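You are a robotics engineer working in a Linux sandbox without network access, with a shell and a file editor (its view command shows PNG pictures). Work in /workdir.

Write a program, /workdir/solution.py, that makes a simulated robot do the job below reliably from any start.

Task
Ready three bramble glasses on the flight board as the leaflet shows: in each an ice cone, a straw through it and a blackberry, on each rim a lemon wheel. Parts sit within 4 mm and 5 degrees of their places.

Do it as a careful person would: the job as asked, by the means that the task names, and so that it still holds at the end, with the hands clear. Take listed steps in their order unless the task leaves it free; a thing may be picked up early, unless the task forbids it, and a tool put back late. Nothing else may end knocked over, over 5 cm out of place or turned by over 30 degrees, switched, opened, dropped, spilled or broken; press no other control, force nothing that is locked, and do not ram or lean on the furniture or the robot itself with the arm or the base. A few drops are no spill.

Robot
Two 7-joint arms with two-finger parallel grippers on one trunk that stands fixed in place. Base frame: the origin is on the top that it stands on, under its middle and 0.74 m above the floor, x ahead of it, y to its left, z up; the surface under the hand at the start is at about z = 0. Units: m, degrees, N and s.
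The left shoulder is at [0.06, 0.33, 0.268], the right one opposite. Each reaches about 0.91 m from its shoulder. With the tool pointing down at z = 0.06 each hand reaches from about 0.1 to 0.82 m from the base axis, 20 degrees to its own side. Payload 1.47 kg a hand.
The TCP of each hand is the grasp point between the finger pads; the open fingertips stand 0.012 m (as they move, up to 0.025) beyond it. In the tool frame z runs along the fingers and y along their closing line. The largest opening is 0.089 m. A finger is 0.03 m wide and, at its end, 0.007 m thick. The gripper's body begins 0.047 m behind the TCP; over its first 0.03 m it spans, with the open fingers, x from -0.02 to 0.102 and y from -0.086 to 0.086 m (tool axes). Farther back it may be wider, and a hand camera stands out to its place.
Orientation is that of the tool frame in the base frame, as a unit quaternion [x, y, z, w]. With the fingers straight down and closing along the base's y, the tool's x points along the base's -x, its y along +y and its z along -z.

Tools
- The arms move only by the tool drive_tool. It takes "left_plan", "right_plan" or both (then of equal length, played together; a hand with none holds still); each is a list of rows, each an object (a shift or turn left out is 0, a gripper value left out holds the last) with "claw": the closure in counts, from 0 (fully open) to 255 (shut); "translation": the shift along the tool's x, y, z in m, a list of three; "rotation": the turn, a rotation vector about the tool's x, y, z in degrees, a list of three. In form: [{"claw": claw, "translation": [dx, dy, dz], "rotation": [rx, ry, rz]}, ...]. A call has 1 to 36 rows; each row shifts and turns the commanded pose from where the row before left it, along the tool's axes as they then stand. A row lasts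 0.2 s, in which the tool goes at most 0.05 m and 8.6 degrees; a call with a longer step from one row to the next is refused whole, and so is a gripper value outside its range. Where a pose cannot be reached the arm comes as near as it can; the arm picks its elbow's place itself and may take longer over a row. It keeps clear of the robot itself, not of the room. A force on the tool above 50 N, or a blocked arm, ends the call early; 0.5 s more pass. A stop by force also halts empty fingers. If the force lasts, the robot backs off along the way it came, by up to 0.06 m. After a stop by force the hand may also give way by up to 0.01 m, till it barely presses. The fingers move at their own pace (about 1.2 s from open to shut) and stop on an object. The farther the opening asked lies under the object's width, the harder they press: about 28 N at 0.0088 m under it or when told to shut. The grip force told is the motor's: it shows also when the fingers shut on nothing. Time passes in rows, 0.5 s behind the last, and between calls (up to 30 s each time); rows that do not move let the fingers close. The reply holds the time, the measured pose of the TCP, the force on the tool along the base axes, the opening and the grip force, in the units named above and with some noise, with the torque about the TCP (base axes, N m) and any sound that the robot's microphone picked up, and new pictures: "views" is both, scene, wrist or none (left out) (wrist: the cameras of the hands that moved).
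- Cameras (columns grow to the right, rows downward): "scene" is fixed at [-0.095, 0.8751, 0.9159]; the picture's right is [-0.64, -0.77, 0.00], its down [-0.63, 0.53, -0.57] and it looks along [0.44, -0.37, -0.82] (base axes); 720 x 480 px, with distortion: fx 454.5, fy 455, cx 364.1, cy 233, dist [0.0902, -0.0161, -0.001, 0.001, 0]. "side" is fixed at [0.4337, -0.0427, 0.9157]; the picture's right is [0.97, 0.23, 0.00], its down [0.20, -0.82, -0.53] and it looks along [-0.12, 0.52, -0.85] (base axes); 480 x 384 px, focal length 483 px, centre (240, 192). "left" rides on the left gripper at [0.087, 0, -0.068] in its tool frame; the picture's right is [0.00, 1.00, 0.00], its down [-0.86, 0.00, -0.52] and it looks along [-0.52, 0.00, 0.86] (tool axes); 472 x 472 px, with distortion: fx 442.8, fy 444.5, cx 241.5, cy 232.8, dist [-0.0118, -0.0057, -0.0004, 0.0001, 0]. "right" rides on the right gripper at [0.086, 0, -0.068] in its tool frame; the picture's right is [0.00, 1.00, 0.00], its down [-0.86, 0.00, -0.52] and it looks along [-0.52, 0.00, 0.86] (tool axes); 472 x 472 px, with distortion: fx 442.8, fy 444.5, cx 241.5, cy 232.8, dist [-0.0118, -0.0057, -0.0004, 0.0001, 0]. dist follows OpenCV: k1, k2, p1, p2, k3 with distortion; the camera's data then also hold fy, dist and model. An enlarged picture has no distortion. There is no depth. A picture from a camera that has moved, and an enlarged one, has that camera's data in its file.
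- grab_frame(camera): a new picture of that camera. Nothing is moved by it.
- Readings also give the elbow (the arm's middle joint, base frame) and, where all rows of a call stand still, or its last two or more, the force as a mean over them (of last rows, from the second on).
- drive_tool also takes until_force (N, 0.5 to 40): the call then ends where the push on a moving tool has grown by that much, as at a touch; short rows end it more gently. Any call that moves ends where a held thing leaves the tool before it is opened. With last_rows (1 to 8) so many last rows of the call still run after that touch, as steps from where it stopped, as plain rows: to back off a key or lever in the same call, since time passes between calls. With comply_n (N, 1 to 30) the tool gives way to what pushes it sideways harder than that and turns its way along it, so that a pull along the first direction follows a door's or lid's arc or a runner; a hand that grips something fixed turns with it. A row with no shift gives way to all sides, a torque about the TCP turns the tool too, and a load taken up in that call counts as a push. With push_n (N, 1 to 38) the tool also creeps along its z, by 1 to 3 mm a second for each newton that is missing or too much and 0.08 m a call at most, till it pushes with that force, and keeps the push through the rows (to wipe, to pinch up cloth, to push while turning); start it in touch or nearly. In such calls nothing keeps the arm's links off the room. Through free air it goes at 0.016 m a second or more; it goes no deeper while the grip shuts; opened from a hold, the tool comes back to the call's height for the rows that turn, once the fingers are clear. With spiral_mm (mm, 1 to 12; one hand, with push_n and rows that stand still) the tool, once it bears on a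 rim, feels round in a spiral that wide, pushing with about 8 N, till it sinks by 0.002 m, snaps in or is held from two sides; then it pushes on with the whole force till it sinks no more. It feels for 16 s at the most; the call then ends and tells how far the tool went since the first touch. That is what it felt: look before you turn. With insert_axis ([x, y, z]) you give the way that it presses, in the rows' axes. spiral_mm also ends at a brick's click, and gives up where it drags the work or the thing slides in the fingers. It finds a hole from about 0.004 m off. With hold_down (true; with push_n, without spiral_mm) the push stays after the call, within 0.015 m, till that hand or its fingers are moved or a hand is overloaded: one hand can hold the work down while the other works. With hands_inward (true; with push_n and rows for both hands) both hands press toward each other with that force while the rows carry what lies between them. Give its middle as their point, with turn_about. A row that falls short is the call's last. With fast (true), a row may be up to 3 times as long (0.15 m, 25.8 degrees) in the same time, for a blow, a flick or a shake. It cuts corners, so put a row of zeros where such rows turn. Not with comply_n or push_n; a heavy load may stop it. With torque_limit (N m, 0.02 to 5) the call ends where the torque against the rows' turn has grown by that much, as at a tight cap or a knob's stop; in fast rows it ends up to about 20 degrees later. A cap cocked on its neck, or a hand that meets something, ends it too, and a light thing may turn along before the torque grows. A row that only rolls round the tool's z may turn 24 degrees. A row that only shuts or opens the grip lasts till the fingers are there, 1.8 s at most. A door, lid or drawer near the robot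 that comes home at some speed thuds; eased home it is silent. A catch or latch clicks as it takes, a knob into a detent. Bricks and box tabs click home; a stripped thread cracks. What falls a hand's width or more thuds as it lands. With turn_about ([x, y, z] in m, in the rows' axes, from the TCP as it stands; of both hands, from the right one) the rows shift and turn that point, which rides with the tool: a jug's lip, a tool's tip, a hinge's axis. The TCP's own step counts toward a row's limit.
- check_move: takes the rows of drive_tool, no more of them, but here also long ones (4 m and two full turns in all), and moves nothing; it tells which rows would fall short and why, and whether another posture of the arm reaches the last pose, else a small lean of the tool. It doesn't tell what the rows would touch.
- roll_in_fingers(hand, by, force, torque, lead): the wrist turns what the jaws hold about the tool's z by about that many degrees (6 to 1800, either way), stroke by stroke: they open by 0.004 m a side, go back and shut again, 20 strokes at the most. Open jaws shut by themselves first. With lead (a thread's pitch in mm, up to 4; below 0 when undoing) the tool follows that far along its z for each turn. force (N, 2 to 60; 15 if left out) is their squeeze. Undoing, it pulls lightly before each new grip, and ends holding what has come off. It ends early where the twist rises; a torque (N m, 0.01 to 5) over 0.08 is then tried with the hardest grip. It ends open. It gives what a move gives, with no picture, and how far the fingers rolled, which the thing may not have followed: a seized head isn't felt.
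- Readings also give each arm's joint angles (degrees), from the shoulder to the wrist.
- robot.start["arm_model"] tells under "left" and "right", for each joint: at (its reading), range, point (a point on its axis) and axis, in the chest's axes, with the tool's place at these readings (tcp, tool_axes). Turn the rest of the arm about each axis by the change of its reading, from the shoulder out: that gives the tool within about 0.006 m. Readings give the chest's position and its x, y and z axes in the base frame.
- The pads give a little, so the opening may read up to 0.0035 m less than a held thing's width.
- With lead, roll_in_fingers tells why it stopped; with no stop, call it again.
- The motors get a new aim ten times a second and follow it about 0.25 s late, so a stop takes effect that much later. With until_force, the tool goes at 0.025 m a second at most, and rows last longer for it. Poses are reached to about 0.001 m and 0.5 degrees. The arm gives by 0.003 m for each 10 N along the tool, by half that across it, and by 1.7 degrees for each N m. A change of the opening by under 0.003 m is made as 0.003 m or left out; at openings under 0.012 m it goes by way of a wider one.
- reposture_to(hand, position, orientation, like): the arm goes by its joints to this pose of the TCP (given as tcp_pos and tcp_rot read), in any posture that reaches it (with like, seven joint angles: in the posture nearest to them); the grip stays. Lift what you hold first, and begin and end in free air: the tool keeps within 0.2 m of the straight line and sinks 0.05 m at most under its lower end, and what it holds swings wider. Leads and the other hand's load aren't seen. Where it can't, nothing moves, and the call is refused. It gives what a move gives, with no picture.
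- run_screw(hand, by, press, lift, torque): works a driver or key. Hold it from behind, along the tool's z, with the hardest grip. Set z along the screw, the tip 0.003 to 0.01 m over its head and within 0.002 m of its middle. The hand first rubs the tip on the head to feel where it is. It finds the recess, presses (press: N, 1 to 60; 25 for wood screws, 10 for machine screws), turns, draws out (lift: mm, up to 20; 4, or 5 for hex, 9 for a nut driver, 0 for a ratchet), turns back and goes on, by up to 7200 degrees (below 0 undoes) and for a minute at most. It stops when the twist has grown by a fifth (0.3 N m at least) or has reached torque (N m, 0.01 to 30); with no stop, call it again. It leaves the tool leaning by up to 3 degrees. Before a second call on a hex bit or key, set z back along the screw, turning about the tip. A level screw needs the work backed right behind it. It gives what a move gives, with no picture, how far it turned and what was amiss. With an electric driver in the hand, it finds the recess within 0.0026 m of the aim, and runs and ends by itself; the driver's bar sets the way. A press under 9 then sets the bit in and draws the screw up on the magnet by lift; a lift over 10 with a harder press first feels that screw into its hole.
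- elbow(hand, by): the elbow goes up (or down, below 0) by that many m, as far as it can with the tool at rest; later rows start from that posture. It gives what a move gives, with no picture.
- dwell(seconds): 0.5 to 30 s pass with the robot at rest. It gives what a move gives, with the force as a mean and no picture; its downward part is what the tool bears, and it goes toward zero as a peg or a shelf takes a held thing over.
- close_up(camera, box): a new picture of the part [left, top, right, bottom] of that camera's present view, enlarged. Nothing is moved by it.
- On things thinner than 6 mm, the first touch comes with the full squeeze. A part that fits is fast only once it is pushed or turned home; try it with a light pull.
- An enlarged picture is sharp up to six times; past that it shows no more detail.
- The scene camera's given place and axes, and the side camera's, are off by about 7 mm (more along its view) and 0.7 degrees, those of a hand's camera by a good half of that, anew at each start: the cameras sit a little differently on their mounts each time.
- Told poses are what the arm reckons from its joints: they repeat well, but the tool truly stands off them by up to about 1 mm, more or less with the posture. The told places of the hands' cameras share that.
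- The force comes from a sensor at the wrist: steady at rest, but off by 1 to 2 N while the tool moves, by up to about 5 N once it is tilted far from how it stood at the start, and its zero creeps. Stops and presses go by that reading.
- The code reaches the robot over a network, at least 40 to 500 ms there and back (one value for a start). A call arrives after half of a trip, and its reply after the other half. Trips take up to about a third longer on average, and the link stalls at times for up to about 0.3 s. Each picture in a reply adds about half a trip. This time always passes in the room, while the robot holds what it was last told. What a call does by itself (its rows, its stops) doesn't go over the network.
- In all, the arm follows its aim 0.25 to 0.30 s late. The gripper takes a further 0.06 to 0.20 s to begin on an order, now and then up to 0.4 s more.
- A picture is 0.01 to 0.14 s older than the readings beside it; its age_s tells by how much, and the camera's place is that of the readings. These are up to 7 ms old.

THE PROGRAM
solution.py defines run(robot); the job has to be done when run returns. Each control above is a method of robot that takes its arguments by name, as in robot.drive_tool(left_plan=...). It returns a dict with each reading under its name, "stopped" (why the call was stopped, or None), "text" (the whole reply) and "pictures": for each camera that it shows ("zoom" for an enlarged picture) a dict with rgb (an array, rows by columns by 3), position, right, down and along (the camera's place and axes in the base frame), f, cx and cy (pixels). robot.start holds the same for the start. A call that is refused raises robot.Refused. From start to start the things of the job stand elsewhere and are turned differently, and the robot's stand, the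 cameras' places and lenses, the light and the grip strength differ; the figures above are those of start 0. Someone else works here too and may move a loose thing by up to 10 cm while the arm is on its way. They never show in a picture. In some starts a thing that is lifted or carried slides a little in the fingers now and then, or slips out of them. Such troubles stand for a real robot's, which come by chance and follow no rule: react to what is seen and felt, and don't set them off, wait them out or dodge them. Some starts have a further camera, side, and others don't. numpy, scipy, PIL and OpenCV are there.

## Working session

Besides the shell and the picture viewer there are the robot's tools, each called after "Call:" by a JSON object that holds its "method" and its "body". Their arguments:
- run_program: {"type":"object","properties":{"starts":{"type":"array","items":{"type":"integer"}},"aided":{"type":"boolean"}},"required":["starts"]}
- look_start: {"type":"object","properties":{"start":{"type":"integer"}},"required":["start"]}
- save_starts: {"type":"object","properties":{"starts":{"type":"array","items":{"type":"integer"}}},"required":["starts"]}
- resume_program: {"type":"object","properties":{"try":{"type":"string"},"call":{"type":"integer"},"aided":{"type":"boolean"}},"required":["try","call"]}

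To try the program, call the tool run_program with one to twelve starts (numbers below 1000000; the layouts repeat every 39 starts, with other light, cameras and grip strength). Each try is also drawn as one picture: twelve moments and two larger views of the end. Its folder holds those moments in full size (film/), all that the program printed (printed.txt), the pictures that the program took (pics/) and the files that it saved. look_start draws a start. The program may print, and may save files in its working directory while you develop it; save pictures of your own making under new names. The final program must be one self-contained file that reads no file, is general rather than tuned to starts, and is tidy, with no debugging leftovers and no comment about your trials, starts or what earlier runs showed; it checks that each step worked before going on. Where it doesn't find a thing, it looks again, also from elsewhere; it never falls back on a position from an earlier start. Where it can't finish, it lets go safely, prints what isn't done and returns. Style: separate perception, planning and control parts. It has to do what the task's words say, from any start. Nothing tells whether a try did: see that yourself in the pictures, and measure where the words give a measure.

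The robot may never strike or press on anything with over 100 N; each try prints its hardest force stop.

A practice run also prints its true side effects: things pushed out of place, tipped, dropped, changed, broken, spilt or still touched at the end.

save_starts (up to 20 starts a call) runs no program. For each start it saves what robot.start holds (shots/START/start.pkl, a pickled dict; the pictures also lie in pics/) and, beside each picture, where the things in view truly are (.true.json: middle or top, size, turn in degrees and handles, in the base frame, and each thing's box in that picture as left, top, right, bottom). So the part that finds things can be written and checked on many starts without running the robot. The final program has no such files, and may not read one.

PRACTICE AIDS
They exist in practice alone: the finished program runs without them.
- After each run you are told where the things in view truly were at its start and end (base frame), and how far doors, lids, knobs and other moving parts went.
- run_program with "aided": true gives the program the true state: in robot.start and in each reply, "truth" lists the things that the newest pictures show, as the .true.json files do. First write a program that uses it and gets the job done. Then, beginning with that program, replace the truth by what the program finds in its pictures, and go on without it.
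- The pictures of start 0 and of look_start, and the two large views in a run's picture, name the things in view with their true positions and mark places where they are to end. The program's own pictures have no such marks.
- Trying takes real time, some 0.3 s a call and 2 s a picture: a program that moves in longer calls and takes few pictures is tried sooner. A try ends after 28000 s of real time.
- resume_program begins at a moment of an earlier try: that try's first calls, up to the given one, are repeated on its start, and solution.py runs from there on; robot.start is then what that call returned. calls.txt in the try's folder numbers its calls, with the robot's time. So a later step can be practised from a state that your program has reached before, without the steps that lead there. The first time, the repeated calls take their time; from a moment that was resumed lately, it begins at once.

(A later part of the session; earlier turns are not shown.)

```bash
cd /workdir && wc -l parts/*.py && cat parts/50_job.py
```

```text
    67 parts/00_head.py
   120 parts/10_geometry.py
   137 parts/20_view.py
   130 parts/22_search.py
   249 parts/23_fit.py
   142 parts/24_find.py
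    89 parts/26_scene.py
   340 parts/30_planning.py
   159 parts/35_handling.py
   270 parts/40_control.py
   553 parts/50_job.py
  2256 total
# ======================================================================================
# The job: getting to know the table
# ======================================================================================

TABLE = ((-0.05, -0.55), (0.68, 1.08))      # corners of the stretch that is searched
LEAST_BOARD_SCORE = 0.6


class Scout:
    """Looks round with the hand camera and keeps the scene up to date."""

    def __init__(self, arm):
        self.arm, self.hand, self.scene, self.room = arm, arm.hand, arm.scene, arm.scene.room
        self.oriented = False       # whether the camera's errors are known

    def survey(self):
        scene, camera = self.scene, self.hand.camera
        views = self.find_wall() + self.sweep()
        learn_wood(camera, views)
        self.room.measure(views)
        scene.set_board(Part(BOARD, self.find_board(views)))
        glasses = [Part(GLASS, standing(place))
                   for score, place in search(GLASS, views, Grid(*TABLE), GLASS.stock_height, 0.005)[:3] if score > 0.3]
        round_board = self.look_round_board()
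        calibrate(camera, views + round_board, [scene.board] + glasses, scene.hiding)
        for kind in KINDS:
            guesses = find_standing(kind, views, Grid(*TABLE), self.room)
            self.take_stock(kind, [part.pos for part in guesses])
        self.room.clutter_y = min([part.pos[1] for part in scene.stock]
                                  + [station.seat[1] for station in scene.stations]) - 0.06
        for glass in scene.stocked(GLASS)[:1]:
            close = self.look_twice(at_height(glass.pos, GLASS_HEIGHT), 0.2)
            calibrate(camera, views + round_board + close, [scene.board] + scene.stocked(GLASS), scene.hiding)
        self.oriented = True

    def orient(self):
        """Gets to know this camera by what the other one has found."""
        scene, views = self.scene, self.look_round_board()
        views += self.look_twice(at_height(scene.board.pos, RIM_HEIGHT), 0.24)
        if not views:
            raise NoWay
        learn_wood(self.hand.camera, views)
        calibrate(self.hand.camera, views, [scene.board] + scene.placed(GLASS), scene.hiding)
        self.oriented = True

    def find_wall(self):
        """Looks to the left, farther and farther, till the table is seen to end."""
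        centres, radii = arm_balls(self.hand.side, self.hand.posture[None], hand_balls(self.hand.opening))
        self.room.wall_y = max(self.room.wall_y, (centres[0, :, 1] + radii).max() + 0.015)
        views = []
        for _ in range(4):
            before = self.room.wall_y
            views.append(self.arm.look_at((0.3, min(before + 0.12, 0.9), 0), (0.55, 0.6), (0.55, 0.7)))
            learn_wood(self.hand.camera, views)
            self.room.measure(views)
            if self.room.wall_y < before + 0.03:
                break
        return views

    def spots(self, pitch):
        """Places all over the stretch of table where the job's things may be, in the order of a sweep."""
        xs = np.linspace(0.18, 0.42, round(0.24 / pitch) + 1)
        ys = self.room.wall_y - 0.16 - np.arange(0, 0.73, pitch)
        return [np.array([x, y, 0.0]) for row, y in enumerate(ys) for x in xs[::(-1) ** row]]

    def sweep(self, distance=0.48):
        views = []
        for spot in self.spots(0.24):
            with suppress(Setback):
                views.append(self.arm.look_at(spot, (distance, distance + 0.06)))
        return views

    def find_board(self, views):
        for distance in (0.42, 0.54, None):
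            score, pose = search_board(views, Grid(*TABLE, 0.004)) if views else (0, None)
            if score > LEAST_BOARD_SCORE:
                return pose
            if distance:
                views = self.sweep(distance)
        raise Missing(BOARD)

    def find_board_again(self):
        board = self.scene.board
        views = self.look_twice(board.pos, 0.5)
        found = self.find_board(views)
        found = standing(found.pos, board.pose.yaw + wrap(found.yaw - board.pose.yaw, np.pi))
        views += self.look_twice(found.pos, 0.4)
        self.scene.move_board(fit_standing(Part(BOARD, found), views, 0.005).pose)

    def look_round_board(self):
        """Views of the board from several sides and heights."""
        middle = (self.scene.board.pos + self.scene.stations[-1].seat) / 2
        outward, views = bearing(middle - SHOULDER[self.hand.side]), []
        for turn, height, lean in ((-110, 0.22, 0), (0, 0.22, 0), (110, 0.22, 0), (45, 0.14, -20), (-45, 0.3, -20)):
            stands = [Stand(tool_axes(outward + np.radians(turn + off), np.radians(lean)), [middle + (height + up) * UP],
                            cost=abs(off) / 30 + 10 * up) for off in (0, -20, 20, -40, 40) for up in (0, 0.05, 0.1)]
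            with suppress(Setback):
                self.arm.go_to_best(stands)
                views.append(self.hand.view())
        return views

    def look_twice(self, spot, distance, slants=(0.3, 0.15, 0.5), sides=(None, None)):
        """Views of the spot from two sides, or as many as the arm can get."""
        views = []
        for side in sides:
            with suppress(Setback):
                views.append(self.arm.look_at(spot, distance * np.array([1, 1.2, 1.45]), slants, side, *views))
        return views

    def take_stock(self, kind, guesses):
        """Finds the parts of this kind that are not on the board, looking at the guessed places first.

        What does not show plainly from two sides is looked at again, and counts only if nothing better turns up."""
        scene, sure, doubtful, visited = self.scene, [], [], []
        wanted, spots = len(scene.stations) - len(scene.placed(kind)), guesses + self.spots(0.18)

        def new(place, known):
            return all(level_distance(place, other) > APART[kind] for other in known)

        while spots and len(sure) < wanted:
            spot = spots.pop(0)
            if not new(spot, visited + [part.pos for part in sure]):
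                continue
            visited.append(spot)
            views = self.look_twice(at_height(spot, kind.stock_height), 0.33)
            for part in find_loose(kind, views, Grid(spot[:2] - 0.2, spot[:2] + 0.2), self.room):
                if not new(part.pos, [other.pos for other in sure + scene.placed(kind)]):
                    continue
                if plain_in_all(part, views):
                    sure.append(part)
                elif new(part.pos, scene.empty_places):
                    doubtful.insert(0, part)
                    spots.insert(0, part.pos)
        for part in doubtful:
            sure += [part] * new(part.pos, [other.pos for other in sure])
        scene.stock = [part for part in scene.stock if part.kind is not kind] + sure[:wanted]

    def inspect(self, station, kinds):
        """Measures these parts of the station from two sides, and from farther off if one does not show.

        Heights are counted from the glass's rim. Returns the parts that were not seen."""
        scene, glass = self.scene, station.parts[GLASS]
        unseen = [station.parts[kind] for kind in kinds]
        side = scene.yaw + kinds[-1].bearing
        sides = (side - 1.1, side + 1.1) if kinds[-1].offset else (None, None)
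        for distance, slants in ((0.22, (0.45, 0.3, 0.6)), (0.28, (0.3, 0.15, 0.7))):
            views = self.look_twice(at_height(station.seat, 0.11), distance, slants, sides)

            def measured(fit_of, part):
                return fit_of(part, [view.among(scene.hiding(part)) for view in views], 0.003)

            board = measured(fit_standing, scene.board) if GLASS in kinds else None
            if board and board.confirms(BOARD):
                scene.move_board(board.pose)
            rim = measured(fit_freely, glass)
            if not rim.confirms(GLASS):
                continue
            level = 0.0 if glass in unseen else GLASS.final_height - rim.pose.pos[2]
            glass.pose = rim.pose.shifted(level * UP)
            for part in list(unseen):
                fit = rim if part is glass else measured(fit_freely, part)
                if fit.confirms(part.kind):
                    part.pose = fit.pose.shifted(level * UP)
                    unseen.remove(part)
            if not unseen:
                break
        return unseen


# ======================================================================================
# The job: taking a part and putting it in its place
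# ======================================================================================

class Handler:
    """Takes parts up and puts them down, looking and feeling at each stage."""

    def __init__(self, arm):
        self.arm, self.hand, self.scene = arm, arm.hand, arm.scene
        self.load = None        # the held part
        self.held = None        # its pose in the tool frame
        self.origin = None      # its pose before it was taken
        self.skews = []         # how far sideways of the jaws' middle the camera has seen gripped cones

    def hover(self, tool, height):
        self.hand.settle_at(tool.pos + height * UP, tool.rot)

    def sight(self, part, spread, view):
        """Measures where a resting part stands; tells whether the view has shown it.

        A flat line of sight tells little of the distance, so a small change of that is not believed."""
        slant = view.slant(part.pose.apply(part.kind.height / 2 * UP))
        if part.kind is GLASS and slant > STEEP_ENOUGH:
            return False
        others = self.scene.hiding(part) + ([self.load] if self.load else [])
        fit = fit_standing(part, [view.among(others)], spread)
        if fit.refutes(part.kind):
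            raise Missing(part.kind)
        if not fit.confirms(part.kind):
            return False
        if part is self.scene.board:
            self.scene.move_board(fit.pose)
        else:
            shift, toward = fit.pose.pos - part.pos, heading(bearing(view.eye().pos - part.pos))
            doubt = ramp(slant, 0.7, 0.95) * (part.kind is not STRAW and np.linalg.norm(shift) < 0.007)
            part.pose = fit.pose.shifted(-doubt * (shift @ toward) * toward)
        return True

    def sight_load(self, view):
        """Measures how the held part sits in the fingers now."""
        load = self.load
        load.pose = view.tool @ self.held
        fit = fit_held(load, view.among(self.scene.hiding(load)))
        if fit.confirms(load.kind):
            load.pose, self.held = fit.pose, view.tool.inverse() @ fit.pose

    def close(self, grip):
        """Closes the fingers; tells whether they hold something of the right width."""
        hand = self.hand
        if grip.asks:
            hand.close_on(grip.asks, grip.squeeze)
        else:
            hand.close_gently(*grip.holds, grip.squeeze)
        return grip.holds[0] < hand.opening < grip.holds[1] + 0.001 and hand.squeeze > grip.squeeze / 2

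    def approach(self, part, stands):
        """Brings the open fingers round the part from the first stand that can be reached; returns that grasp."""
        hand, grip = self.hand, GRIPS[part.kind]
        hand.set_opening(grip.wide)
        grasp, seen = self.arm.travel(stands).note, False
        for rise in grip.rises:
            self.hover(part.pose @ grasp, rise)
            seen |= self.sight(part, 0.0015 if seen else 0.003, hand.view())
        if not seen:
            raise Missing(part.kind)
        tool = part.pose @ grasp
        self.hover(tool, grip.rises[-1])
        if hand.feel_toward(tool.pos, 3) and hand.pos[2] > tool.pos[2] + 0.004:
            raise Missing(part.kind)
        return grasp

    def feel_flats(self, cone, space):
        """A cone's flats do not show in pictures, but the jaws close farthest where they lie on two of them."""
        hand, grip, turns, widths = self.hand, GRIPS[CONE], [], []
        grasp = self.approach(cone, plan_feel(cone, space, hand.posture))
        for turn in (np.arange(6) - 2.5) / 6 * CONE_FLAT:
            tool = Pose(cone.pos, rot_z(turn) @ cone.pose.rot) @ grasp
            hand.move(tool.pos, tool.rot)
            if not self.close(grip):
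                raise Missing(CONE)
            turns.append(turn + rotvec_of(hand.rot @ tool.rot.T)[2])
            widths.append(hand.opening + 2 * CONE_TAPER * (hand.pos[2] - tool.pos[2]))
            hand.set_opening(grip.loose)
        flat = flat_of(np.array(turns), np.array(widths), np.arccos(-grasp.rot[2, 2]))
        cone.pose, cone.felt = Pose(cone.pos, rot_z(flat) @ cone.pose.rot), True
        hand.move(hand.pos + grip.rises[0] * UP, (cone.pose @ grasp).rot, 0.1)

    def take(self, part, station):
        hand, kind, grip = self.hand, part.kind, GRIPS[part.kind]
        spaces = [replace(self.arm.space(), posts=posts) for posts in self.scene.obstacles(part, station)]
        if kind is CONE and not part.felt:
            self.feel_flats(part, spaces[0])
        self.approach(part, plan_pick(part, self.scene.target(kind, station), *spaces, hand.posture))
        if not self.close(grip):
            raise Missing(kind)
        view = hand.view().among(self.scene.hiding(part))
        fit = fit_gripped(part, view)
        if kind is CONE:
            self.learn_skew(part, view)
        self.scene.forget(part)
        self.load, self.origin = part, part.pose
        self.held = hand.pose.inverse() @ (fit.pose if fit.confirms(kind) else part.pose)
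        hand.move(hand.pos + grip.rises[0] * UP, speed=0.1)
        self.sight_load(hand.view())

    def put(self, station):
        hand, part = self.hand, self.load
        kind, grip = part.kind, GRIPS[part.kind]
        stands = self.scene.target(kind, station).stands(self.held.inverse())
        chosen = self.arm.go_to_best(stands, grip.loose, station.receivers(kind), part).note

        def place():
            return min(self.scene.target(kind, station).poses(), key=lambda pose: np.linalg.norm(pose.rot - chosen.rot))

        def goal():
            return self.scene.target(kind, station).release(place(), self.held.inverse())

        for trial in (0, 0.0015, -0.0015):
            view = hand.view()
            self.sight_load(view)
            self.sight(station.base(kind), 0.0025, view)
            self.hover(goal(), grip.descents[-1])
            view = hand.view()
            self.sight_load(view)
            if kind is not GLASS:
                self.sight(station.base(kind), 0.001, view)
            if self.lower(goal().shifted(trial * grip_axes(view.tool)[0])):
                part.pose, station.parts[kind] = place(), part
                self.let_go(grip.loose, 0.07)
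                return
            hand.move(at_height(hand.pos, goal().pos[2] + grip.descents[0]), speed=0.1)
        raise Setback(f"a {kind.name} does not go into its place")

    def lower(self, tool):
        """Lowers the load from just over its place till it rests; tells whether it has gone all the way."""
        hand, kind = self.hand, self.load.kind
        self.hover(tool, GRIPS[kind].descents[-1])
        if kind is GLASS:
            return self.seat_glass(tool)
        if kind is BERRY:
            hand.feel_toward(tool.pos + 0.001 * UP, 3, 0.015)
            if hand.pos[2] < tool.pos[2] + 0.004:
                hand.settle_finely(tool.pos, tool.rot, tool.rot[:, 1])
            return hand.pos[2] < tool.pos[2] + 0.004
        if not hand.feel_toward(tool.pos - 0.006 * UP, 3, 0.015) and kind is CONE:
            return False
        if kind is CONE and hand.pos[2] < tool.pos[2] + 0.006:
            hand.settle_at(at_height(tool.pos, hand.pos[2] + 0.0003), tool.rot, 0.02)
        return hand.pos[2] < tool.pos[2] + 0.006

    def seat_glass(self, tool):
        """A carried glass hangs a little askew, so its foot may land on the seat's edge, or in the seat but off centre."""
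        hand, aim, (along, across) = self.hand, tool.pos, grip_axes(tool)
        seated, step = aim[2] + 0.004, 0.0
        for _ in range(9):
            if not hand.feel_toward(aim - 0.006 * UP, 3, 0.015):
                return False
            if hand.pos[2] < seated:
                break
            seated = max(seated, hand.pos[2] - 0.005)
            side = hand.bearing_side(hand.pos[2] - BOARD_TOP)
            step = -np.sign(side @ along) * (0.0025 if step * (side @ along) <= 0 else 0.0014)
            aim = aim + step * along - 0.0008 * (side @ across) * across
            hand.move(at_height(aim, hand.pos[2]), speed=0.02)
        else:
            return False
        place = tool @ self.held
        hand.set_opening(GRIPS[GLASS].loose)
        fit = fit_gripped(Part(GLASS, place.shifted(aim - tool.pos)), hand.view())
        error = fit.pose.pos - place.pos
        if fit.confirms(GLASS) and np.linalg.norm(error) > 0.0007 and self.close(GRIPS[GLASS]):
            aim = at_height(tool.pos + along * ((hand.pos - error - tool.pos) @ along), hand.pos[2])
            hand.move_through([(hand.pos + 0.002 * UP, tool.rot), (aim + 0.002 * UP, tool.rot)], 0.02)
            hand.feel_toward(aim - 0.003 * UP, 3, 0.015)
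        return True

    def let_go(self, opening, rise):
        self.hand.set_opening(opening)
        self.load = None
        self.hand.move(self.hand.pos + rise * UP, speed=0.1)

    def put_back(self):
        hand, part, grip = self.hand, self.load, GRIPS[self.load.kind]
        part.pose = hand.pose @ self.held
        tool = self.origin @ self.held.inverse()
        self.arm.go_to_best([Stand(tool.rot, [tool.pos + grip.rises[0] * UP, tool.pos])], grip.wide, load=part)
        self.sight_load(hand.view())
        tool = self.origin @ self.held.inverse()
        self.hover(tool, grip.rises[0])
        hand.feel_toward(tool.pos - 0.003 * UP, 3)
        part.pose = self.origin
        self.scene.stock.append(part)
        self.let_go(grip.wide, grip.rises[0])

    def shift_cone(self, station, shift, earlier=None):
        """Pinches a cone's top with the jaws' middle off by `shift`, so that they draw it there; returns the stand.

        The arm repeats itself better than the camera measures, so a shift can go on from an earlier one's stand."""
        hand, cone = self.hand, station.parts[CONE]
        hand.set_opening(CONE_TIP.wide + 2 * np.linalg.norm(shift))
        if earlier:
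            stand, tool = self.arm.travel([earlier]), earlier.note.shifted(shift)
            self.hover(tool, CONE_TIP.rises[-1])
        else:
            close_by = [part for part in station.parts.values() if part.kind is not STRAW]
            stand = self.arm.go_to_best(cone_tip_stands(cone, bearing(shift)), without=close_by)
            grasp = standing(cone.pos).inverse() @ Pose(stand.path[-1], stand.rot)
            self.hover(standing(cone.pos) @ grasp, CONE_TIP.rises[-1])
            if not self.sight(cone, 0.001, hand.view()):
                raise Missing(CONE)
            tool = standing(cone.pos + shift - self.skew * stand.rot[:, 1]) @ grasp
        if not hand.feel_toward(tool.pos, 3):
            hand.settle_finely(tool.pos, tool.rot, tool.rot[:, 1])
            tool = Pose(hand.pos, tool.rot)
            if self.close(CONE_TIP):
                self.learn_skew(cone, hand.view())
        self.let_go(CONE_TIP.loose, CONE_TIP.rises[0])
        return replace(stand, note=tool)

    def learn_skew(self, cone, view):
        """The jaws centre what they hold, so a cone in them tells how far the camera's reckoning is off sideways."""
        fit = fit_gripped(cone, view)
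        if fit.confirms(CONE):
            self.skews.append(view.tool.inverse().apply(fit.pose.apply(CONE_HEIGHT / 2 * UP))[1])

    @property
    def skew(self):
        return np.median(self.skews) if self.skews else 0.0


# ======================================================================================
# The job: its steps, their checks, and what is done after a setback
# ======================================================================================

CLOSE_ENOUGH = {GLASS: 0.0045, CONE: 0.002, STRAW: 0.0035, WHEEL: 0.003, BERRY: 0.002}


class Worker:
    """One arm, with its ways to look and to handle."""

    def __init__(self, hand, other, scene):
        self.hand, self.arm = hand, Arm(hand, other, scene)
        self.scout, self.handler = Scout(self.arm), Handler(self.arm)

    def effort(self, part, target, obstacles, other):
        """How hard it would be to bring the part to its target past these obstacles, with the other worker parked."""
        space = self.arm.space(other_posture=other.arm.parking[0].posture)
        options = plan_pick(part, target, *(replace(space, posts=posts) for posts in obstacles), self.hand.posture)
        return options[0].cost if options else 30


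class Job:
    ATTEMPTS = 6
    EASY, CHANGE = 2.5, 1.0     # efforts: of a step that is not worth a change of arms, and of such a change

    def __init__(self, robot):
        rig, self.scene = Rig(robot), Scene()
        left, right = Hand(rig, "left"), Hand(rig, "right")
        self.workers = Worker(left, right, self.scene), Worker(right, left, self.scene)
        self.worker = self.workers[0]   # the one at work; the other is parked
        self.baffled = []               # the workers that have found no way in the present step

    def run(self):
        self.workers[1].arm.park()
        self.worker.scout.survey()
        self.scene.direction = min((0.0, np.pi), key=self.garnish_effort)
        for kind in KINDS:
            for station in self.scene.stations:
                if station.base(kind) and (kind is not BERRY or CONE in station.parts):
                    self.install(kind, station)
        self.worker.hand.set_opening(FULL_OPENING)
        self.worker.arm.look_at(self.scene.board.pos + 0.1 * UP, (0.42, 0.48))

    def assign(self, effort):
        """Gives the next work to the arm for which `effort` is least, and returns that worker."""
        def cost(worker, idle):
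            return effort(worker, idle) + 10 * self.baffled.count(worker)

        other = self.workers[self.worker is self.workers[0]]
        present = cost(self.worker, other)
        if present > self.EASY and cost(other, self.worker) + self.CHANGE < min(present, 29):
            self.worker.arm.park()
            self.worker = other
        if not self.worker.scout.oriented:
            self.worker.scout.orient()
        return self.worker

    def garnish_effort(self, direction):
        """How hard the garnish would be to place with the leaflet's long axis in this direction."""
        scene = self.scene
        total, yaw = 0.0, scene.board.pose.yaw + direction
        for kind, station in product((WHEEL, BERRY), scene.stations):
            part = self.nearest(kind, station)
            if part is None:
                continue
            built = [Part(k, Target(k, s.seat, yaw).poses()[0]).posts() for s in scene.stations
                     for k in KINDS[:KINDS.index(kind)] if s is not station or k not in (GLASS, CONE)]
            posts = np.vstack(built + [p.posts() for p in scene.stocked(WHEEL) + scene.stocked(BERRY) if p is not part])
            total += min(worker.effort(part, Target(kind, station.seat, yaw), (posts, posts), idle)
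                         for worker, idle in (self.workers, self.workers[::-1]))
        return total

    def nearest(self, kind, station):
        return min(self.scene.stocked(kind), key=lambda part: level_distance(part.pos, station.seat), default=None)

    def install(self, kind, station):
        """Works at one step till it is seen to be done, or till the attempts are used up."""
        setback, self.baffled = None, []
        for _ in range(self.ATTEMPTS):
            try:
                if setback:
                    self.recover(kind, setback)
                setback = None
                if self.attempt(kind, station):
                    return
            except Setback as latest:
                setback = latest
        if setback:
            with suppress(Setback):
                self.recover(kind, setback)

    def attempt(self, kind, station):
        """Brings a part, or takes up again the one that is there; tells whether nothing more is to be done about it."""
        part = station.parts.get(kind) or self.nearest(kind, station)
        if part is None:
            return True
        if kind is not BERRY or kind not in station.parts:
            target, obstacles = self.scene.target(kind, station), self.scene.obstacles(part, station)
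            handler = self.assign(lambda worker, idle: worker.effort(part, target, obstacles, idle)).handler
            handler.take(part, station)
            handler.put(station)
        if part in self.worker.scout.inspect(station, [CONE, kind] if kind in (STRAW, BERRY) else [kind]):
            self.scene.forget(part)
            raise Missing(kind)
        if kind is BERRY:
            self.let_berry_down(station)
            return True
        shift, angle = self.scene.misfit(part, station)
        done = np.linalg.norm(shift) < CLOSE_ENOUGH[kind] and angle < 1.4 * ANGLE_TOLERANCE
        if done and kind is STRAW:
            self.true_cone(station)
        return done

    def true_cone(self, station):
        """A berry's height hangs on the cone's place, to a fraction of a millimetre."""
        for _ in range(4):
            error = at_height(self.scene.misfit(station.parts[CONE], station)[0], 0)
            if abs(error @ heading(self.scene.yaw + BERRY.bearing)) < 0.0005 and np.linalg.norm(error) < 0.0012:
                return
            self.worker.handler.shift_cone(station, -error)
            self.worker.scout.inspect(station, [STRAW, CONE])

    def let_berry_down(self, station):
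        """Draws the cone away from a berry that sits too high; by the next pair of flats, clear of the lemon wheel.

        A berry cannot be raised again, so the first and least exact draw stops short."""
        away, pinch = heading(self.scene.yaw + BERRY.bearing + np.pi + CONE_FLAT), None
        for _ in range(5):
            excess = self.scene.misfit(station.parts[BERRY], station)[0][2]
            if excess < CLOSE_ENOUGH[BERRY]:
                return
            sink = excess - (0.0003 if pinch else 0.9 * CLOSE_ENOUGH[BERRY])
            pinch = self.worker.handler.shift_cone(station, sink / WEDGE_RATIO / np.cos(CONE_FLAT) * away, pinch)
            if station.parts[BERRY] in self.worker.scout.inspect(station, [CONE, BERRY]):
                return

    def recover(self, kind, setback):
        """Empties the hand and finds again what has gone astray."""
        handler, scout, last_seen = self.worker.handler, self.worker.scout, self.worker.hand.pos
        if handler.load and not isinstance(setback, Dropped):
            handler.put_back()
        else:
            handler.let_go(GRIPS[kind].wide, 0.03)
        if isinstance(setback, NoWay):
            self.baffled.append(self.worker)
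        elif isinstance(setback, Missing) and setback.kind is BOARD:
            scout.find_board_again()
        elif isinstance(setback, Dropped) or (isinstance(setback, Missing) and setback.kind is kind):
            self.scene.empty_places.append(last_seen)
            scout.take_stock(kind, [last_seen] + [part.pos for part in self.scene.stocked(kind)])


def run(robot):
    Job(robot).run()
```

```bash
cd /workdir && cat parts/00_head.py parts/10_geometry.py parts/26_scene.py parts/35_handling.py
```

```text
"""Readies three bramble glasses on the flight board, in the order that the leaflet shows.

Parts of this file: measures, geometry, perception, planning, control, and the job itself.
Lengths are in m, angles in rad unless a name says otherwise; places are in the base frame.
"""
import copy
from contextlib import suppress
from dataclasses import dataclass, replace
from functools import cached_property
from itertools import product

import cv2
import numpy as np
from scipy import ndimage
from scipy.optimize import least_squares
from scipy.spatial import ConvexHull
from scipy.spatial.transform import Rotation

# ======================================================================================
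# Measures of the parts, and their places according to the leaflet
# ======================================================================================

BOARD_LENGTH, BOARD_WIDTH, BOARD_TOP = 0.33, 0.11, 0.018
SEAT_PITCH, SEAT_RADIUS, SEAT_FLOOR = 0.11, 0.0372, 0.011
GLASS_HEIGHT, RIM_RADIUS, LIP_RADIUS = 0.096, 0.0396, 0.0012
CONE_HEIGHT, CONE_FOOT_RADIUS, CONE_TOP_RADIUS = 0.1, 0.028, 0.0108
CONE_TAPER, CONE_FLAT = (CONE_FOOT_RADIUS - CONE_TOP_RADIUS) / CONE_HEIGHT, np.radians(30)     # it has twelve flats
FUNNEL_RADIUS, FUNNEL_DEPTH, CONE_BORE = 0.0062, 0.005, 0.004
STRAW_LENGTH, STRAW_RADIUS, STRAW_BORE = 0.16, 0.003, 0.0024
WHEEL_RADIUS, WHEEL_THICKNESS, SLOT_END = 0.021, 0.007, 0.002
BERRY_AXES, BERRY_LOOK = np.array([0.011, 0.0095, 0.009]), 0.945      # its knobbly outline looks that much smaller

RIM_HEIGHT = SEAT_FLOOR + GLASS_HEIGHT      # of a seated glass
WEDGE_RATIO = 5.1       # a berry between cone and glass sinks this many times as far as the cone moves away
CONE_LEAD = 0.0022      # a cone is first set this far toward the berry's side
TOLERANCE, ANGLE_TOLERANCE = 0.004, np.radians(5)


@dataclass(frozen=True, eq=False)
class Kind:
    """A kind of part. Its own z is up when it stands; the origin is its middle."""
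    name: str
    height: float
    stock_height: float     # of its middle, where it is laid out
    pitch: float            # between neighbours in their holder
    final_height: float     # of its middle, when it is in place
    offset: float           # of its place from the glass's axis
    bearing: float          # of its place, from the board's long axis
    posts: tuple            # upright cylinders that cover it: x, radius, top
    balls: tuple            # balls that cover it: x, z, radius


BOARD = Kind("flight board", BOARD_TOP, 0.009, 0.0, 0.009, 0.0, 0.0, (), ())
GLASS = Kind("glass", GLASS_HEIGHT, 0.048, 0.14, 0.059, 0.0, 0.0, ((0, 0.041, 0.048),),
             ((0, -0.026, 0.043), (0, 0.026, 0.046)))
CONE = Kind("ice cone", CONE_HEIGHT, 0.054, 0.09, 0.076, 0.0, 0.0,
            ((0, 0.0125, 0.05), (0, 0.0155, 0.04), (0, 0.021, 0.022), (0, 0.029, -0.01)),
            ((0, -0.037, 0.031), (0, 0, 0.024), (0, 0.035, 0.017)))
STRAW = Kind("straw", STRAW_LENGTH, 0.088, 0.045, 0.106, 0.0, 0.0, ((0, 0.004, 0.08),),
             tuple((0, z, 0.005) for z in np.arange(-0.077, 0.08, 0.014)))
WHEEL = Kind("lemon wheel", 2 * WHEEL_RADIUS, 0.032, 0.045, 0.105, RIM_RADIUS, np.radians(34.4),
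             tuple((x, 0.005, top) for x, top in ((-0.017, 0.015), (-0.008, 0.021), (0, 0.021), (0.008, 0.021),
                                                  (0.017, 0.015))), ((0, 0, 0.021),))
BERRY = Kind("blackberry", 2 * BERRY_AXES[2], 0.013, 0.046, 0.085, 0.027, np.radians(241.5),
             ((0, 0.011, 0.009),), ((0, 0, 0.011),))
KINDS = (GLASS, CONE, STRAW, WHEEL, BERRY)      # in the leaflet's order

# ======================================================================================
# Geometry
# ======================================================================================

UP = np.array([0.0, 0.0, 1.0])


def plane_rotation(angle, i, j):
    angle = np.asarray(angle, float)
    m = np.zeros(angle.shape + (3, 3))
    m[..., 3 - i - j, 3 - i - j] = 1
    m[..., i, i] = m[..., j, j] = np.cos(angle)
    m[..., j, i] = np.sin(angle)
    m[..., i, j] = -np.sin(angle)
    return m


def rot_x(angle):
    return plane_rotation(angle, 1, 2)


def rot_y(angle):
    return plane_rotation(angle, 2, 0)


def rot_z(angle):
    return plane_rotation(angle, 0, 1)


def rotvec_of(matrix):
    return Rotation.from_matrix(matrix).as_rotvec()


def matrix_of(rotvec):
    return Rotation.from_rotvec(rotvec).as_matrix()


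def wrap(angle, period=2 * np.pi):
    return (angle + period / 2) % period - period / 2


def unit(v):
    return v / np.linalg.norm(v, axis=-1, keepdims=True)


def heading(angle):
    """The level unit vector(s) at this bearing."""
    return np.stack([np.cos(angle), np.sin(angle), np.zeros_like(angle, float)], -1)


def bearing(v):
    return np.arctan2(v[..., 1], v[..., 0])


def at_height(point, z):
    return np.array([point[0], point[1], z])


def level_distance(a, b):
    return float(np.hypot(a[0] - b[0], a[1] - b[1]))


def tool_axes(camera_bearing, lean=0.0):
    """Fingers down, the camera toward `camera_bearing`, the wrist leaning that way by `lean`."""
    return rot_z(camera_bearing) @ rot_y(lean) @ np.diag([1.0, -1.0, -1.0])


@dataclass(eq=False)
class Pose:
    pos: np.ndarray
    rot: np.ndarray

    def __matmul__(self, other):
        return Pose(self.pos + self.rot @ other.pos, self.rot @ other.rot)

    def inverse(self):
        return Pose(-self.pos @ self.rot, self.rot.T)

    def apply(self, points):
        return self.pos + np.asarray(points) @ self.rot.T

    def shifted(self, by):
        return Pose(self.pos + by, self.rot)

    @property
    def yaw(self):
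        return float(bearing(self.rot[:, 0]))

    @property
    def tilt(self):
        return float(np.arccos(np.clip(self.rot[2, 2], -1, 1)))


def standing(pos, yaw=0.0):
    return Pose(np.asarray(pos, float), rot_z(yaw))


@dataclass(eq=False)
class Part:
    kind: Kind
    pose: Pose
    felt: bool = False      # of a cone: whether a flat is known to face along its x

    @property
    def pos(self):
        return self.pose.pos

    def balls(self):
        shape = np.array(self.kind.balls)
        return np.c_[self.pose.apply(shape[:, [0, 0, 1]] * [1, 0, 1]), shape[:, 2]]

    def posts(self):
        if self.pose.tilt > 0.2:
            balls = self.balls()
            return np.c_[balls[:, :2], balls[:, 3], balls[:, 2] + balls[:, 3]]
        shape = np.array(self.kind.posts)
        tops = self.pose.apply(shape[:, [0, 0, 2]] * [1, 0, 1])
        return np.c_[tops[:, :2], shape[:, 1], tops[:, 2]]


class Station:
    """One seat of the board, with the parts that have been put there."""

    def __init__(self, board, index):
        self.board, self.index, self.parts = board, index, {}

    @property
    def seat(self):
        return self.board.pose.apply([self.index * SEAT_PITCH, 0, 0])

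    def base(self, kind):
        """The part that receives one of this kind, or None if it is not there yet."""
        return self.board if kind is GLASS else self.parts.get(CONE if kind is STRAW else GLASS)

    def receivers(self, kind):
        """What the fingers may come close to when they work on a part of this kind here."""
        return [self.parts.get(GLASS), self.parts.get(CONE) if kind in (STRAW, BERRY) else None]

    def axis(self, kind):
        """A point on the axis round which a part of this kind is placed."""
        return self.seat if kind is GLASS else self.base(kind).pos


class Scene:
    """What is believed about the room and the job's things."""

    def __init__(self):
        self.room = Room()
        self.board = None
        self.direction = 0.0    # the leaflet's long axis, from the board's; the board looks the same from both ends
        self.stations = []
        self.stock = []         # the parts that are not on the board
        self.empty_places = []  # where a part was believed to be, and was not

    def set_board(self, board):
        self.board = board
        self.stations = sorted((Station(board, index) for index in (-1, 0, 1)),
                               key=lambda station: level_distance(station.seat, SHOULDER["left"]))

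    def move_board(self, pose):
        """The board was found elsewhere; what stands on it has gone along."""
        change = pose @ self.board.pose.inverse()
        for part in self.placed() + [self.board]:
            part.pose = change @ part.pose

    @property
    def yaw(self):
        return self.board.pose.yaw + self.direction

    def target(self, kind, station):
        """Where a part of this kind is wanted now.

        A falling berry wedges the cone aside, and can be let down but not raised: till it is in, the cone leads."""
        axis = station.axis(kind)
        if kind is CONE and BERRY not in station.parts:
            axis = axis + CONE_LEAD * heading(self.yaw + BERRY.bearing)
        return Target(kind, axis, self.yaw)

    def misfit(self, part, station):
        """How far a placed part is from its place, as a shift and as an angle."""
        place = self.target(part.kind, station).poses()[0]
        turn = abs(wrap(part.pose.yaw - place.yaw, np.pi)) if part.kind is WHEEL else 0.0
        return part.pos - place.pos, max(part.pose.tilt, turn)

    def placed(self, kind=None):
        return [part for station in self.stations for part in station.parts.values() if kind in (None, part.kind)]

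    def stocked(self, kind):
        return [part for part in self.stock if part.kind is kind]

    def hiding(self, part):
        """The placed parts that can hide this one. A glass's wall bends the light too much for what is inside it."""
        return [other for other in self.placed()
                if other is not part and (other.kind is not GLASS or part.kind in (BOARD, CONE, BERRY))]

    def forget(self, part):
        self.stock = [other for other in self.stock if other is not part]
        for station in self.stations:
            station.parts = {kind: other for kind, other in station.parts.items() if other is not part}

    def posts(self, without=()):
        return np.vstack([np.zeros((0, 4))] + [part.posts() for part in self.stock + self.placed() if part not in without])

    def obstacles(self, part, station):
        """The posts to keep clear of in taking the part, and those in putting it in its place at the station."""
        placing = self.posts([part] + station.receivers(part.kind))
        return placing if station.parts.get(part.kind) is part else self.posts([part]), placing


@dataclass(frozen=True)
class Grip:
    """How the fingers take a kind of part."""
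    height: float       # of the point that the pads cover, in the part's frame
    bite: float         # how far the fingertips reach past that point
    wide: float         # the opening on the way in
    asks: tuple         # the openings to ask for, one after the other, till the squeeze is enough
    squeeze: float      # in N
    holds: tuple        # the least and the greatest opening at which the fingers rest on the part
    loose: float        # the opening that lets go
    rises: tuple        # over the pick, from where the hand looks at the part: first and last
    descents: tuple     # over the place, likewise
    leans: tuple        # in degrees, the preferred one first
    aside: float = 0.0  # leaning fingers shift by this times the lean's sine, to keep their lower corners high


GRIPS = {
    GLASS: Grip(0.032, 0.012, FULL_OPENING, (0.07,), 10, (0.075, 0.084), FULL_OPENING, (0.11, 0.04), (0.11, 0.015),
                (0, -15, -30, 15, -42, 30)),
    CONE: Grip(0.040, 0.013, 0.05, (0.0,), 10, (0.022, 0.036), 0.036, (0.11, 0.035), (0.1, 0.012),
               (0, -15, 15, -30, 30)),
    STRAW: Grip(0.065, 0.015, 0.026, (0.0052, 0.0045, 0.0045, 0.0045), 2, (0.005, 0.0075), 0.016, (0.085, 0.04),
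                (0.135, 0.108), (0, 15, -15)),
    WHEEL: Grip(0.0055, 0.0, 0.024, (0.007,) + (0.0063,) * 6, 1.2, (0.0064, 0.009), 0.014, (0.09, 0.028), (0.06, 0.028),
                (0, -15, 15, -30, 30, 45, -45)),
    BERRY: Grip(0.0, 0.004, 0.036, (), 0.45, (0.0165, 0.0229), 0.026, (0.09, 0.028), (0.06, 0.012),
                (0, -15, 15, -30, 30, 45, -45), aside=0.014),
}
CONE_TIP = Grip(0.0472, 0.001, 0.0285, (0.0,), 5, (0.019, 0.027), 0.0285, (0.085, 0.015), (), (0, -15, 15, -30, 30, 45, -45))


def grasp_of(grip, turn, lean):
    """The tool's pose in the part's frame."""
    rot = tool_axes(turn, lean)
    offset = [-grip.aside * np.sin(lean), 0, grip.bite - fingertip_reach(np.mean(grip.holds))]
    return Pose(grip.height * UP + rot @ offset, rot)


def like_turns(kind):
    """Turns about its own z after which a part of this kind is the same as before."""
    step = {WHEEL: np.pi, BERRY: np.pi, CONE: CONE_FLAT}.get(kind, np.radians(15))
    return step * np.arange(round(2 * np.pi / step))


@dataclass
class Target:
    """Where a part is to go: in the glass with this axis, the leaflet's long axis lying at the bearing `yaw`."""
    kind: Kind
    axis: np.ndarray
    yaw: float

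    def poses(self):
        """A berry slides to the middle of the cone's flat that it falls on, so one flat is to face its place."""
        kind, direction = self.kind, self.yaw + (BERRY if self.kind is CONE else self.kind).bearing
        pos = at_height(self.axis, kind.final_height) + kind.offset * heading(direction)
        if kind is BERRY:
            return [Pose(pos, rot_z(direction + turn) @ rot_x(roll))       # it rolls as it falls, so any roll will do
                    for roll in np.radians([0, -15, 15, -30, 30, -45, 45, -60, 60]) for turn in (np.pi / 2, -np.pi / 2)]
        return [standing(pos, direction + turn) for turn in like_turns(kind)]

    def release(self, pose, grasp):
        """The tool's pose at which the part is let go.

        The fingers do not fit between cone and glass: they come as low as they can, and a berry drops the last bit."""
        tool = pose @ grasp
        if self.kind is not BERRY:
            return tool
        grip, margin = GRIPS[BERRY], 0.0018
        outline = ([(x, 0) for x in np.linspace(-0.015, 0.015, 13)]
                   + [(x, back) for x in (-0.015, 0.015) for back in np.linspace(0, 0.02, 11)])
        points = tool.apply([[x, side * y, fingertip_reach(grip.holds[1]) - back] for x, back in outline
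                             for y in (grip.holds[1] / 2 - 0.001, grip.loose / 2 + 0.008) for side in (-1, 1)])
        radii = np.linalg.norm((points - self.axis)[:, :2], axis=1)
        flank = np.interp(radii - margin, [CONE_TOP_RADIUS, CONE_FOOT_RADIUS], CONE.final_height + CONE_SOLID[[-1, 0], 2])
        floor = np.where(radii > RIM_RADIUS - LIP_RADIUS - margin, RIM_HEIGHT + margin, flank)
        return tool.shifted((floor - points[:, 2]).max() * UP)

    def stands(self, grasp):
        stands = []
        for pose in self.poses():
            if (pose @ grasp).rot[2, 2] < -0.6:
                tool = self.release(pose, grasp)
                drop = tool.pos[2] - (pose @ grasp).pos[2]
                cost = 200 * max(drop - 0.025, 0) + 4 * max(tool.rot[2, 0] - 0.1, 0) * (self.kind is STRAW)
                stands.append(Stand(tool.rot, [tool.pos + GRIPS[self.kind].descents[0] * UP, tool.pos], cost, note=pose))
        return stands


def pick_stands(part, lean):
    stands = []
    for turn in like_turns(part.kind) + np.pi / 2 * (part.kind is BERRY):
        grasp = grasp_of(GRIPS[part.kind], turn, lean)
        tool = part.pose @ grasp
        stands.append(Stand(tool.rot, [tool.pos + GRIPS[part.kind].rises[0] * UP, tool.pos], note=grasp))
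    return stands


def plan_pick(part, target, pick_space, place_space, now):
    """Stands to take the part from, such that it can be put in its place afterwards; the best first."""
    grip, options = GRIPS[part.kind], []
    for rank, lean in enumerate(np.radians(grip.leans)):
        penalty = 0.2 * rank
        if options and options[0].cost < penalty + 1.2:
            break
        picks = best_stands(pick_space, pick_stands(part, lean), hand_balls(grip.wide), now)
        if not picks:
            continue
        places = best_stands(place_space, target.stands(picks[0].note), hand_balls(grip.loose), picks[0].posture, count=1)
        options += [replace(pick, cost=pick.cost + place.cost + penalty) for pick in picks for place in places]
        options.sort(key=lambda stand: stand.cost)
    return options


def plan_feel(cone, space, now):
    """Stands from which the hand can grip a cone and turn to and fro round it; the more upright, the better it feels."""
    balls = hand_balls(GRIPS[CONE].wide)
    balls = np.vstack([np.c_[balls[:, :3] @ rot_z(turn * CONE_FLAT), balls[:, 3]] for turn in (-0.4, 0.4)])
    stands = [replace(stand, cost=10 * lean ** 2) for lean in np.radians(GRIPS[CONE].leans) for stand in pick_stands(cone, lean)]
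    return best_stands(space, stands, balls, now)


def cone_tip_stands(cone, direction):
    """Stands to pinch a cone's top from, round its straw, with the jaws closing along this bearing."""
    frame, stands = standing(cone.pos, direction), []
    for turn in (np.pi / 2, -np.pi / 2):
        for lean in np.radians(CONE_TIP.leans):
            tool = frame @ grasp_of(CONE_TIP, turn, lean)
            stands.append(Stand(tool.rot, [tool.pos + CONE_TIP.rises[0] * UP, tool.pos], cost=abs(lean) + max(lean, 0)))
    return stands


def plan_parking(space, now, busy):
    """Stands that keep an arm high, near its shoulder, and as far as can be from the space over the busy places."""
    side, hand, outward = space.side, hand_balls(FULL_OPENING), np.sign(SHOULDER[space.side][1])
    q = np.concatenate([postures(side, SHOULDER[side] + radius * heading(angle) + rise * UP, tool_axes(angle + turn))[::3]
                        for angle in outward * np.radians([75, 50, 25, 10, 0]) for radius in (0.3, 0.24)
                        for rise in (0.1, 0.2) for turn in np.arange(4) * np.pi / 2])
    gap = space.gap(q, hand)
    q, gap = q[gap > 0], gap[gap > 0]
    centres, radii = arm_balls(side, q, hand)
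    leeway = np.mean([np.minimum(post_gaps(centres, radii, np.array([[*place[:2], 0, 0.55]])), 0.3) for place in busy], 0)
    cost = awkwardness(side, q, now) + tightness(gap) - 15 * leeway
    return [Stand(None, [], posture=q[k]) for k in np.argsort(cost)[:40:5]]


def look_stands(point, distances, slants, turns, toward=None):
    """Stands from which the camera looks at the point, standing off the vertical by `slants` toward `turns`."""
    stands = []
    for rank, distance in enumerate(distances):
        for slant in slants:
            for turn in turns:
                rot = tool_axes(turn, slant - CAMERA_SLANT)
                along = rot @ [-np.sin(CAMERA_SLANT), 0, np.cos(CAMERA_SLANT)]
                place = point - distance * along - rot @ CAMERA_IN_TOOL
                cost = 0.5 * rank + 2 * abs(slant - slants[0]) + (0 if toward is None else 2 - 2 * np.cos(turn - toward))
                stands.append(Stand(rot, [place], cost))
    return stands
```

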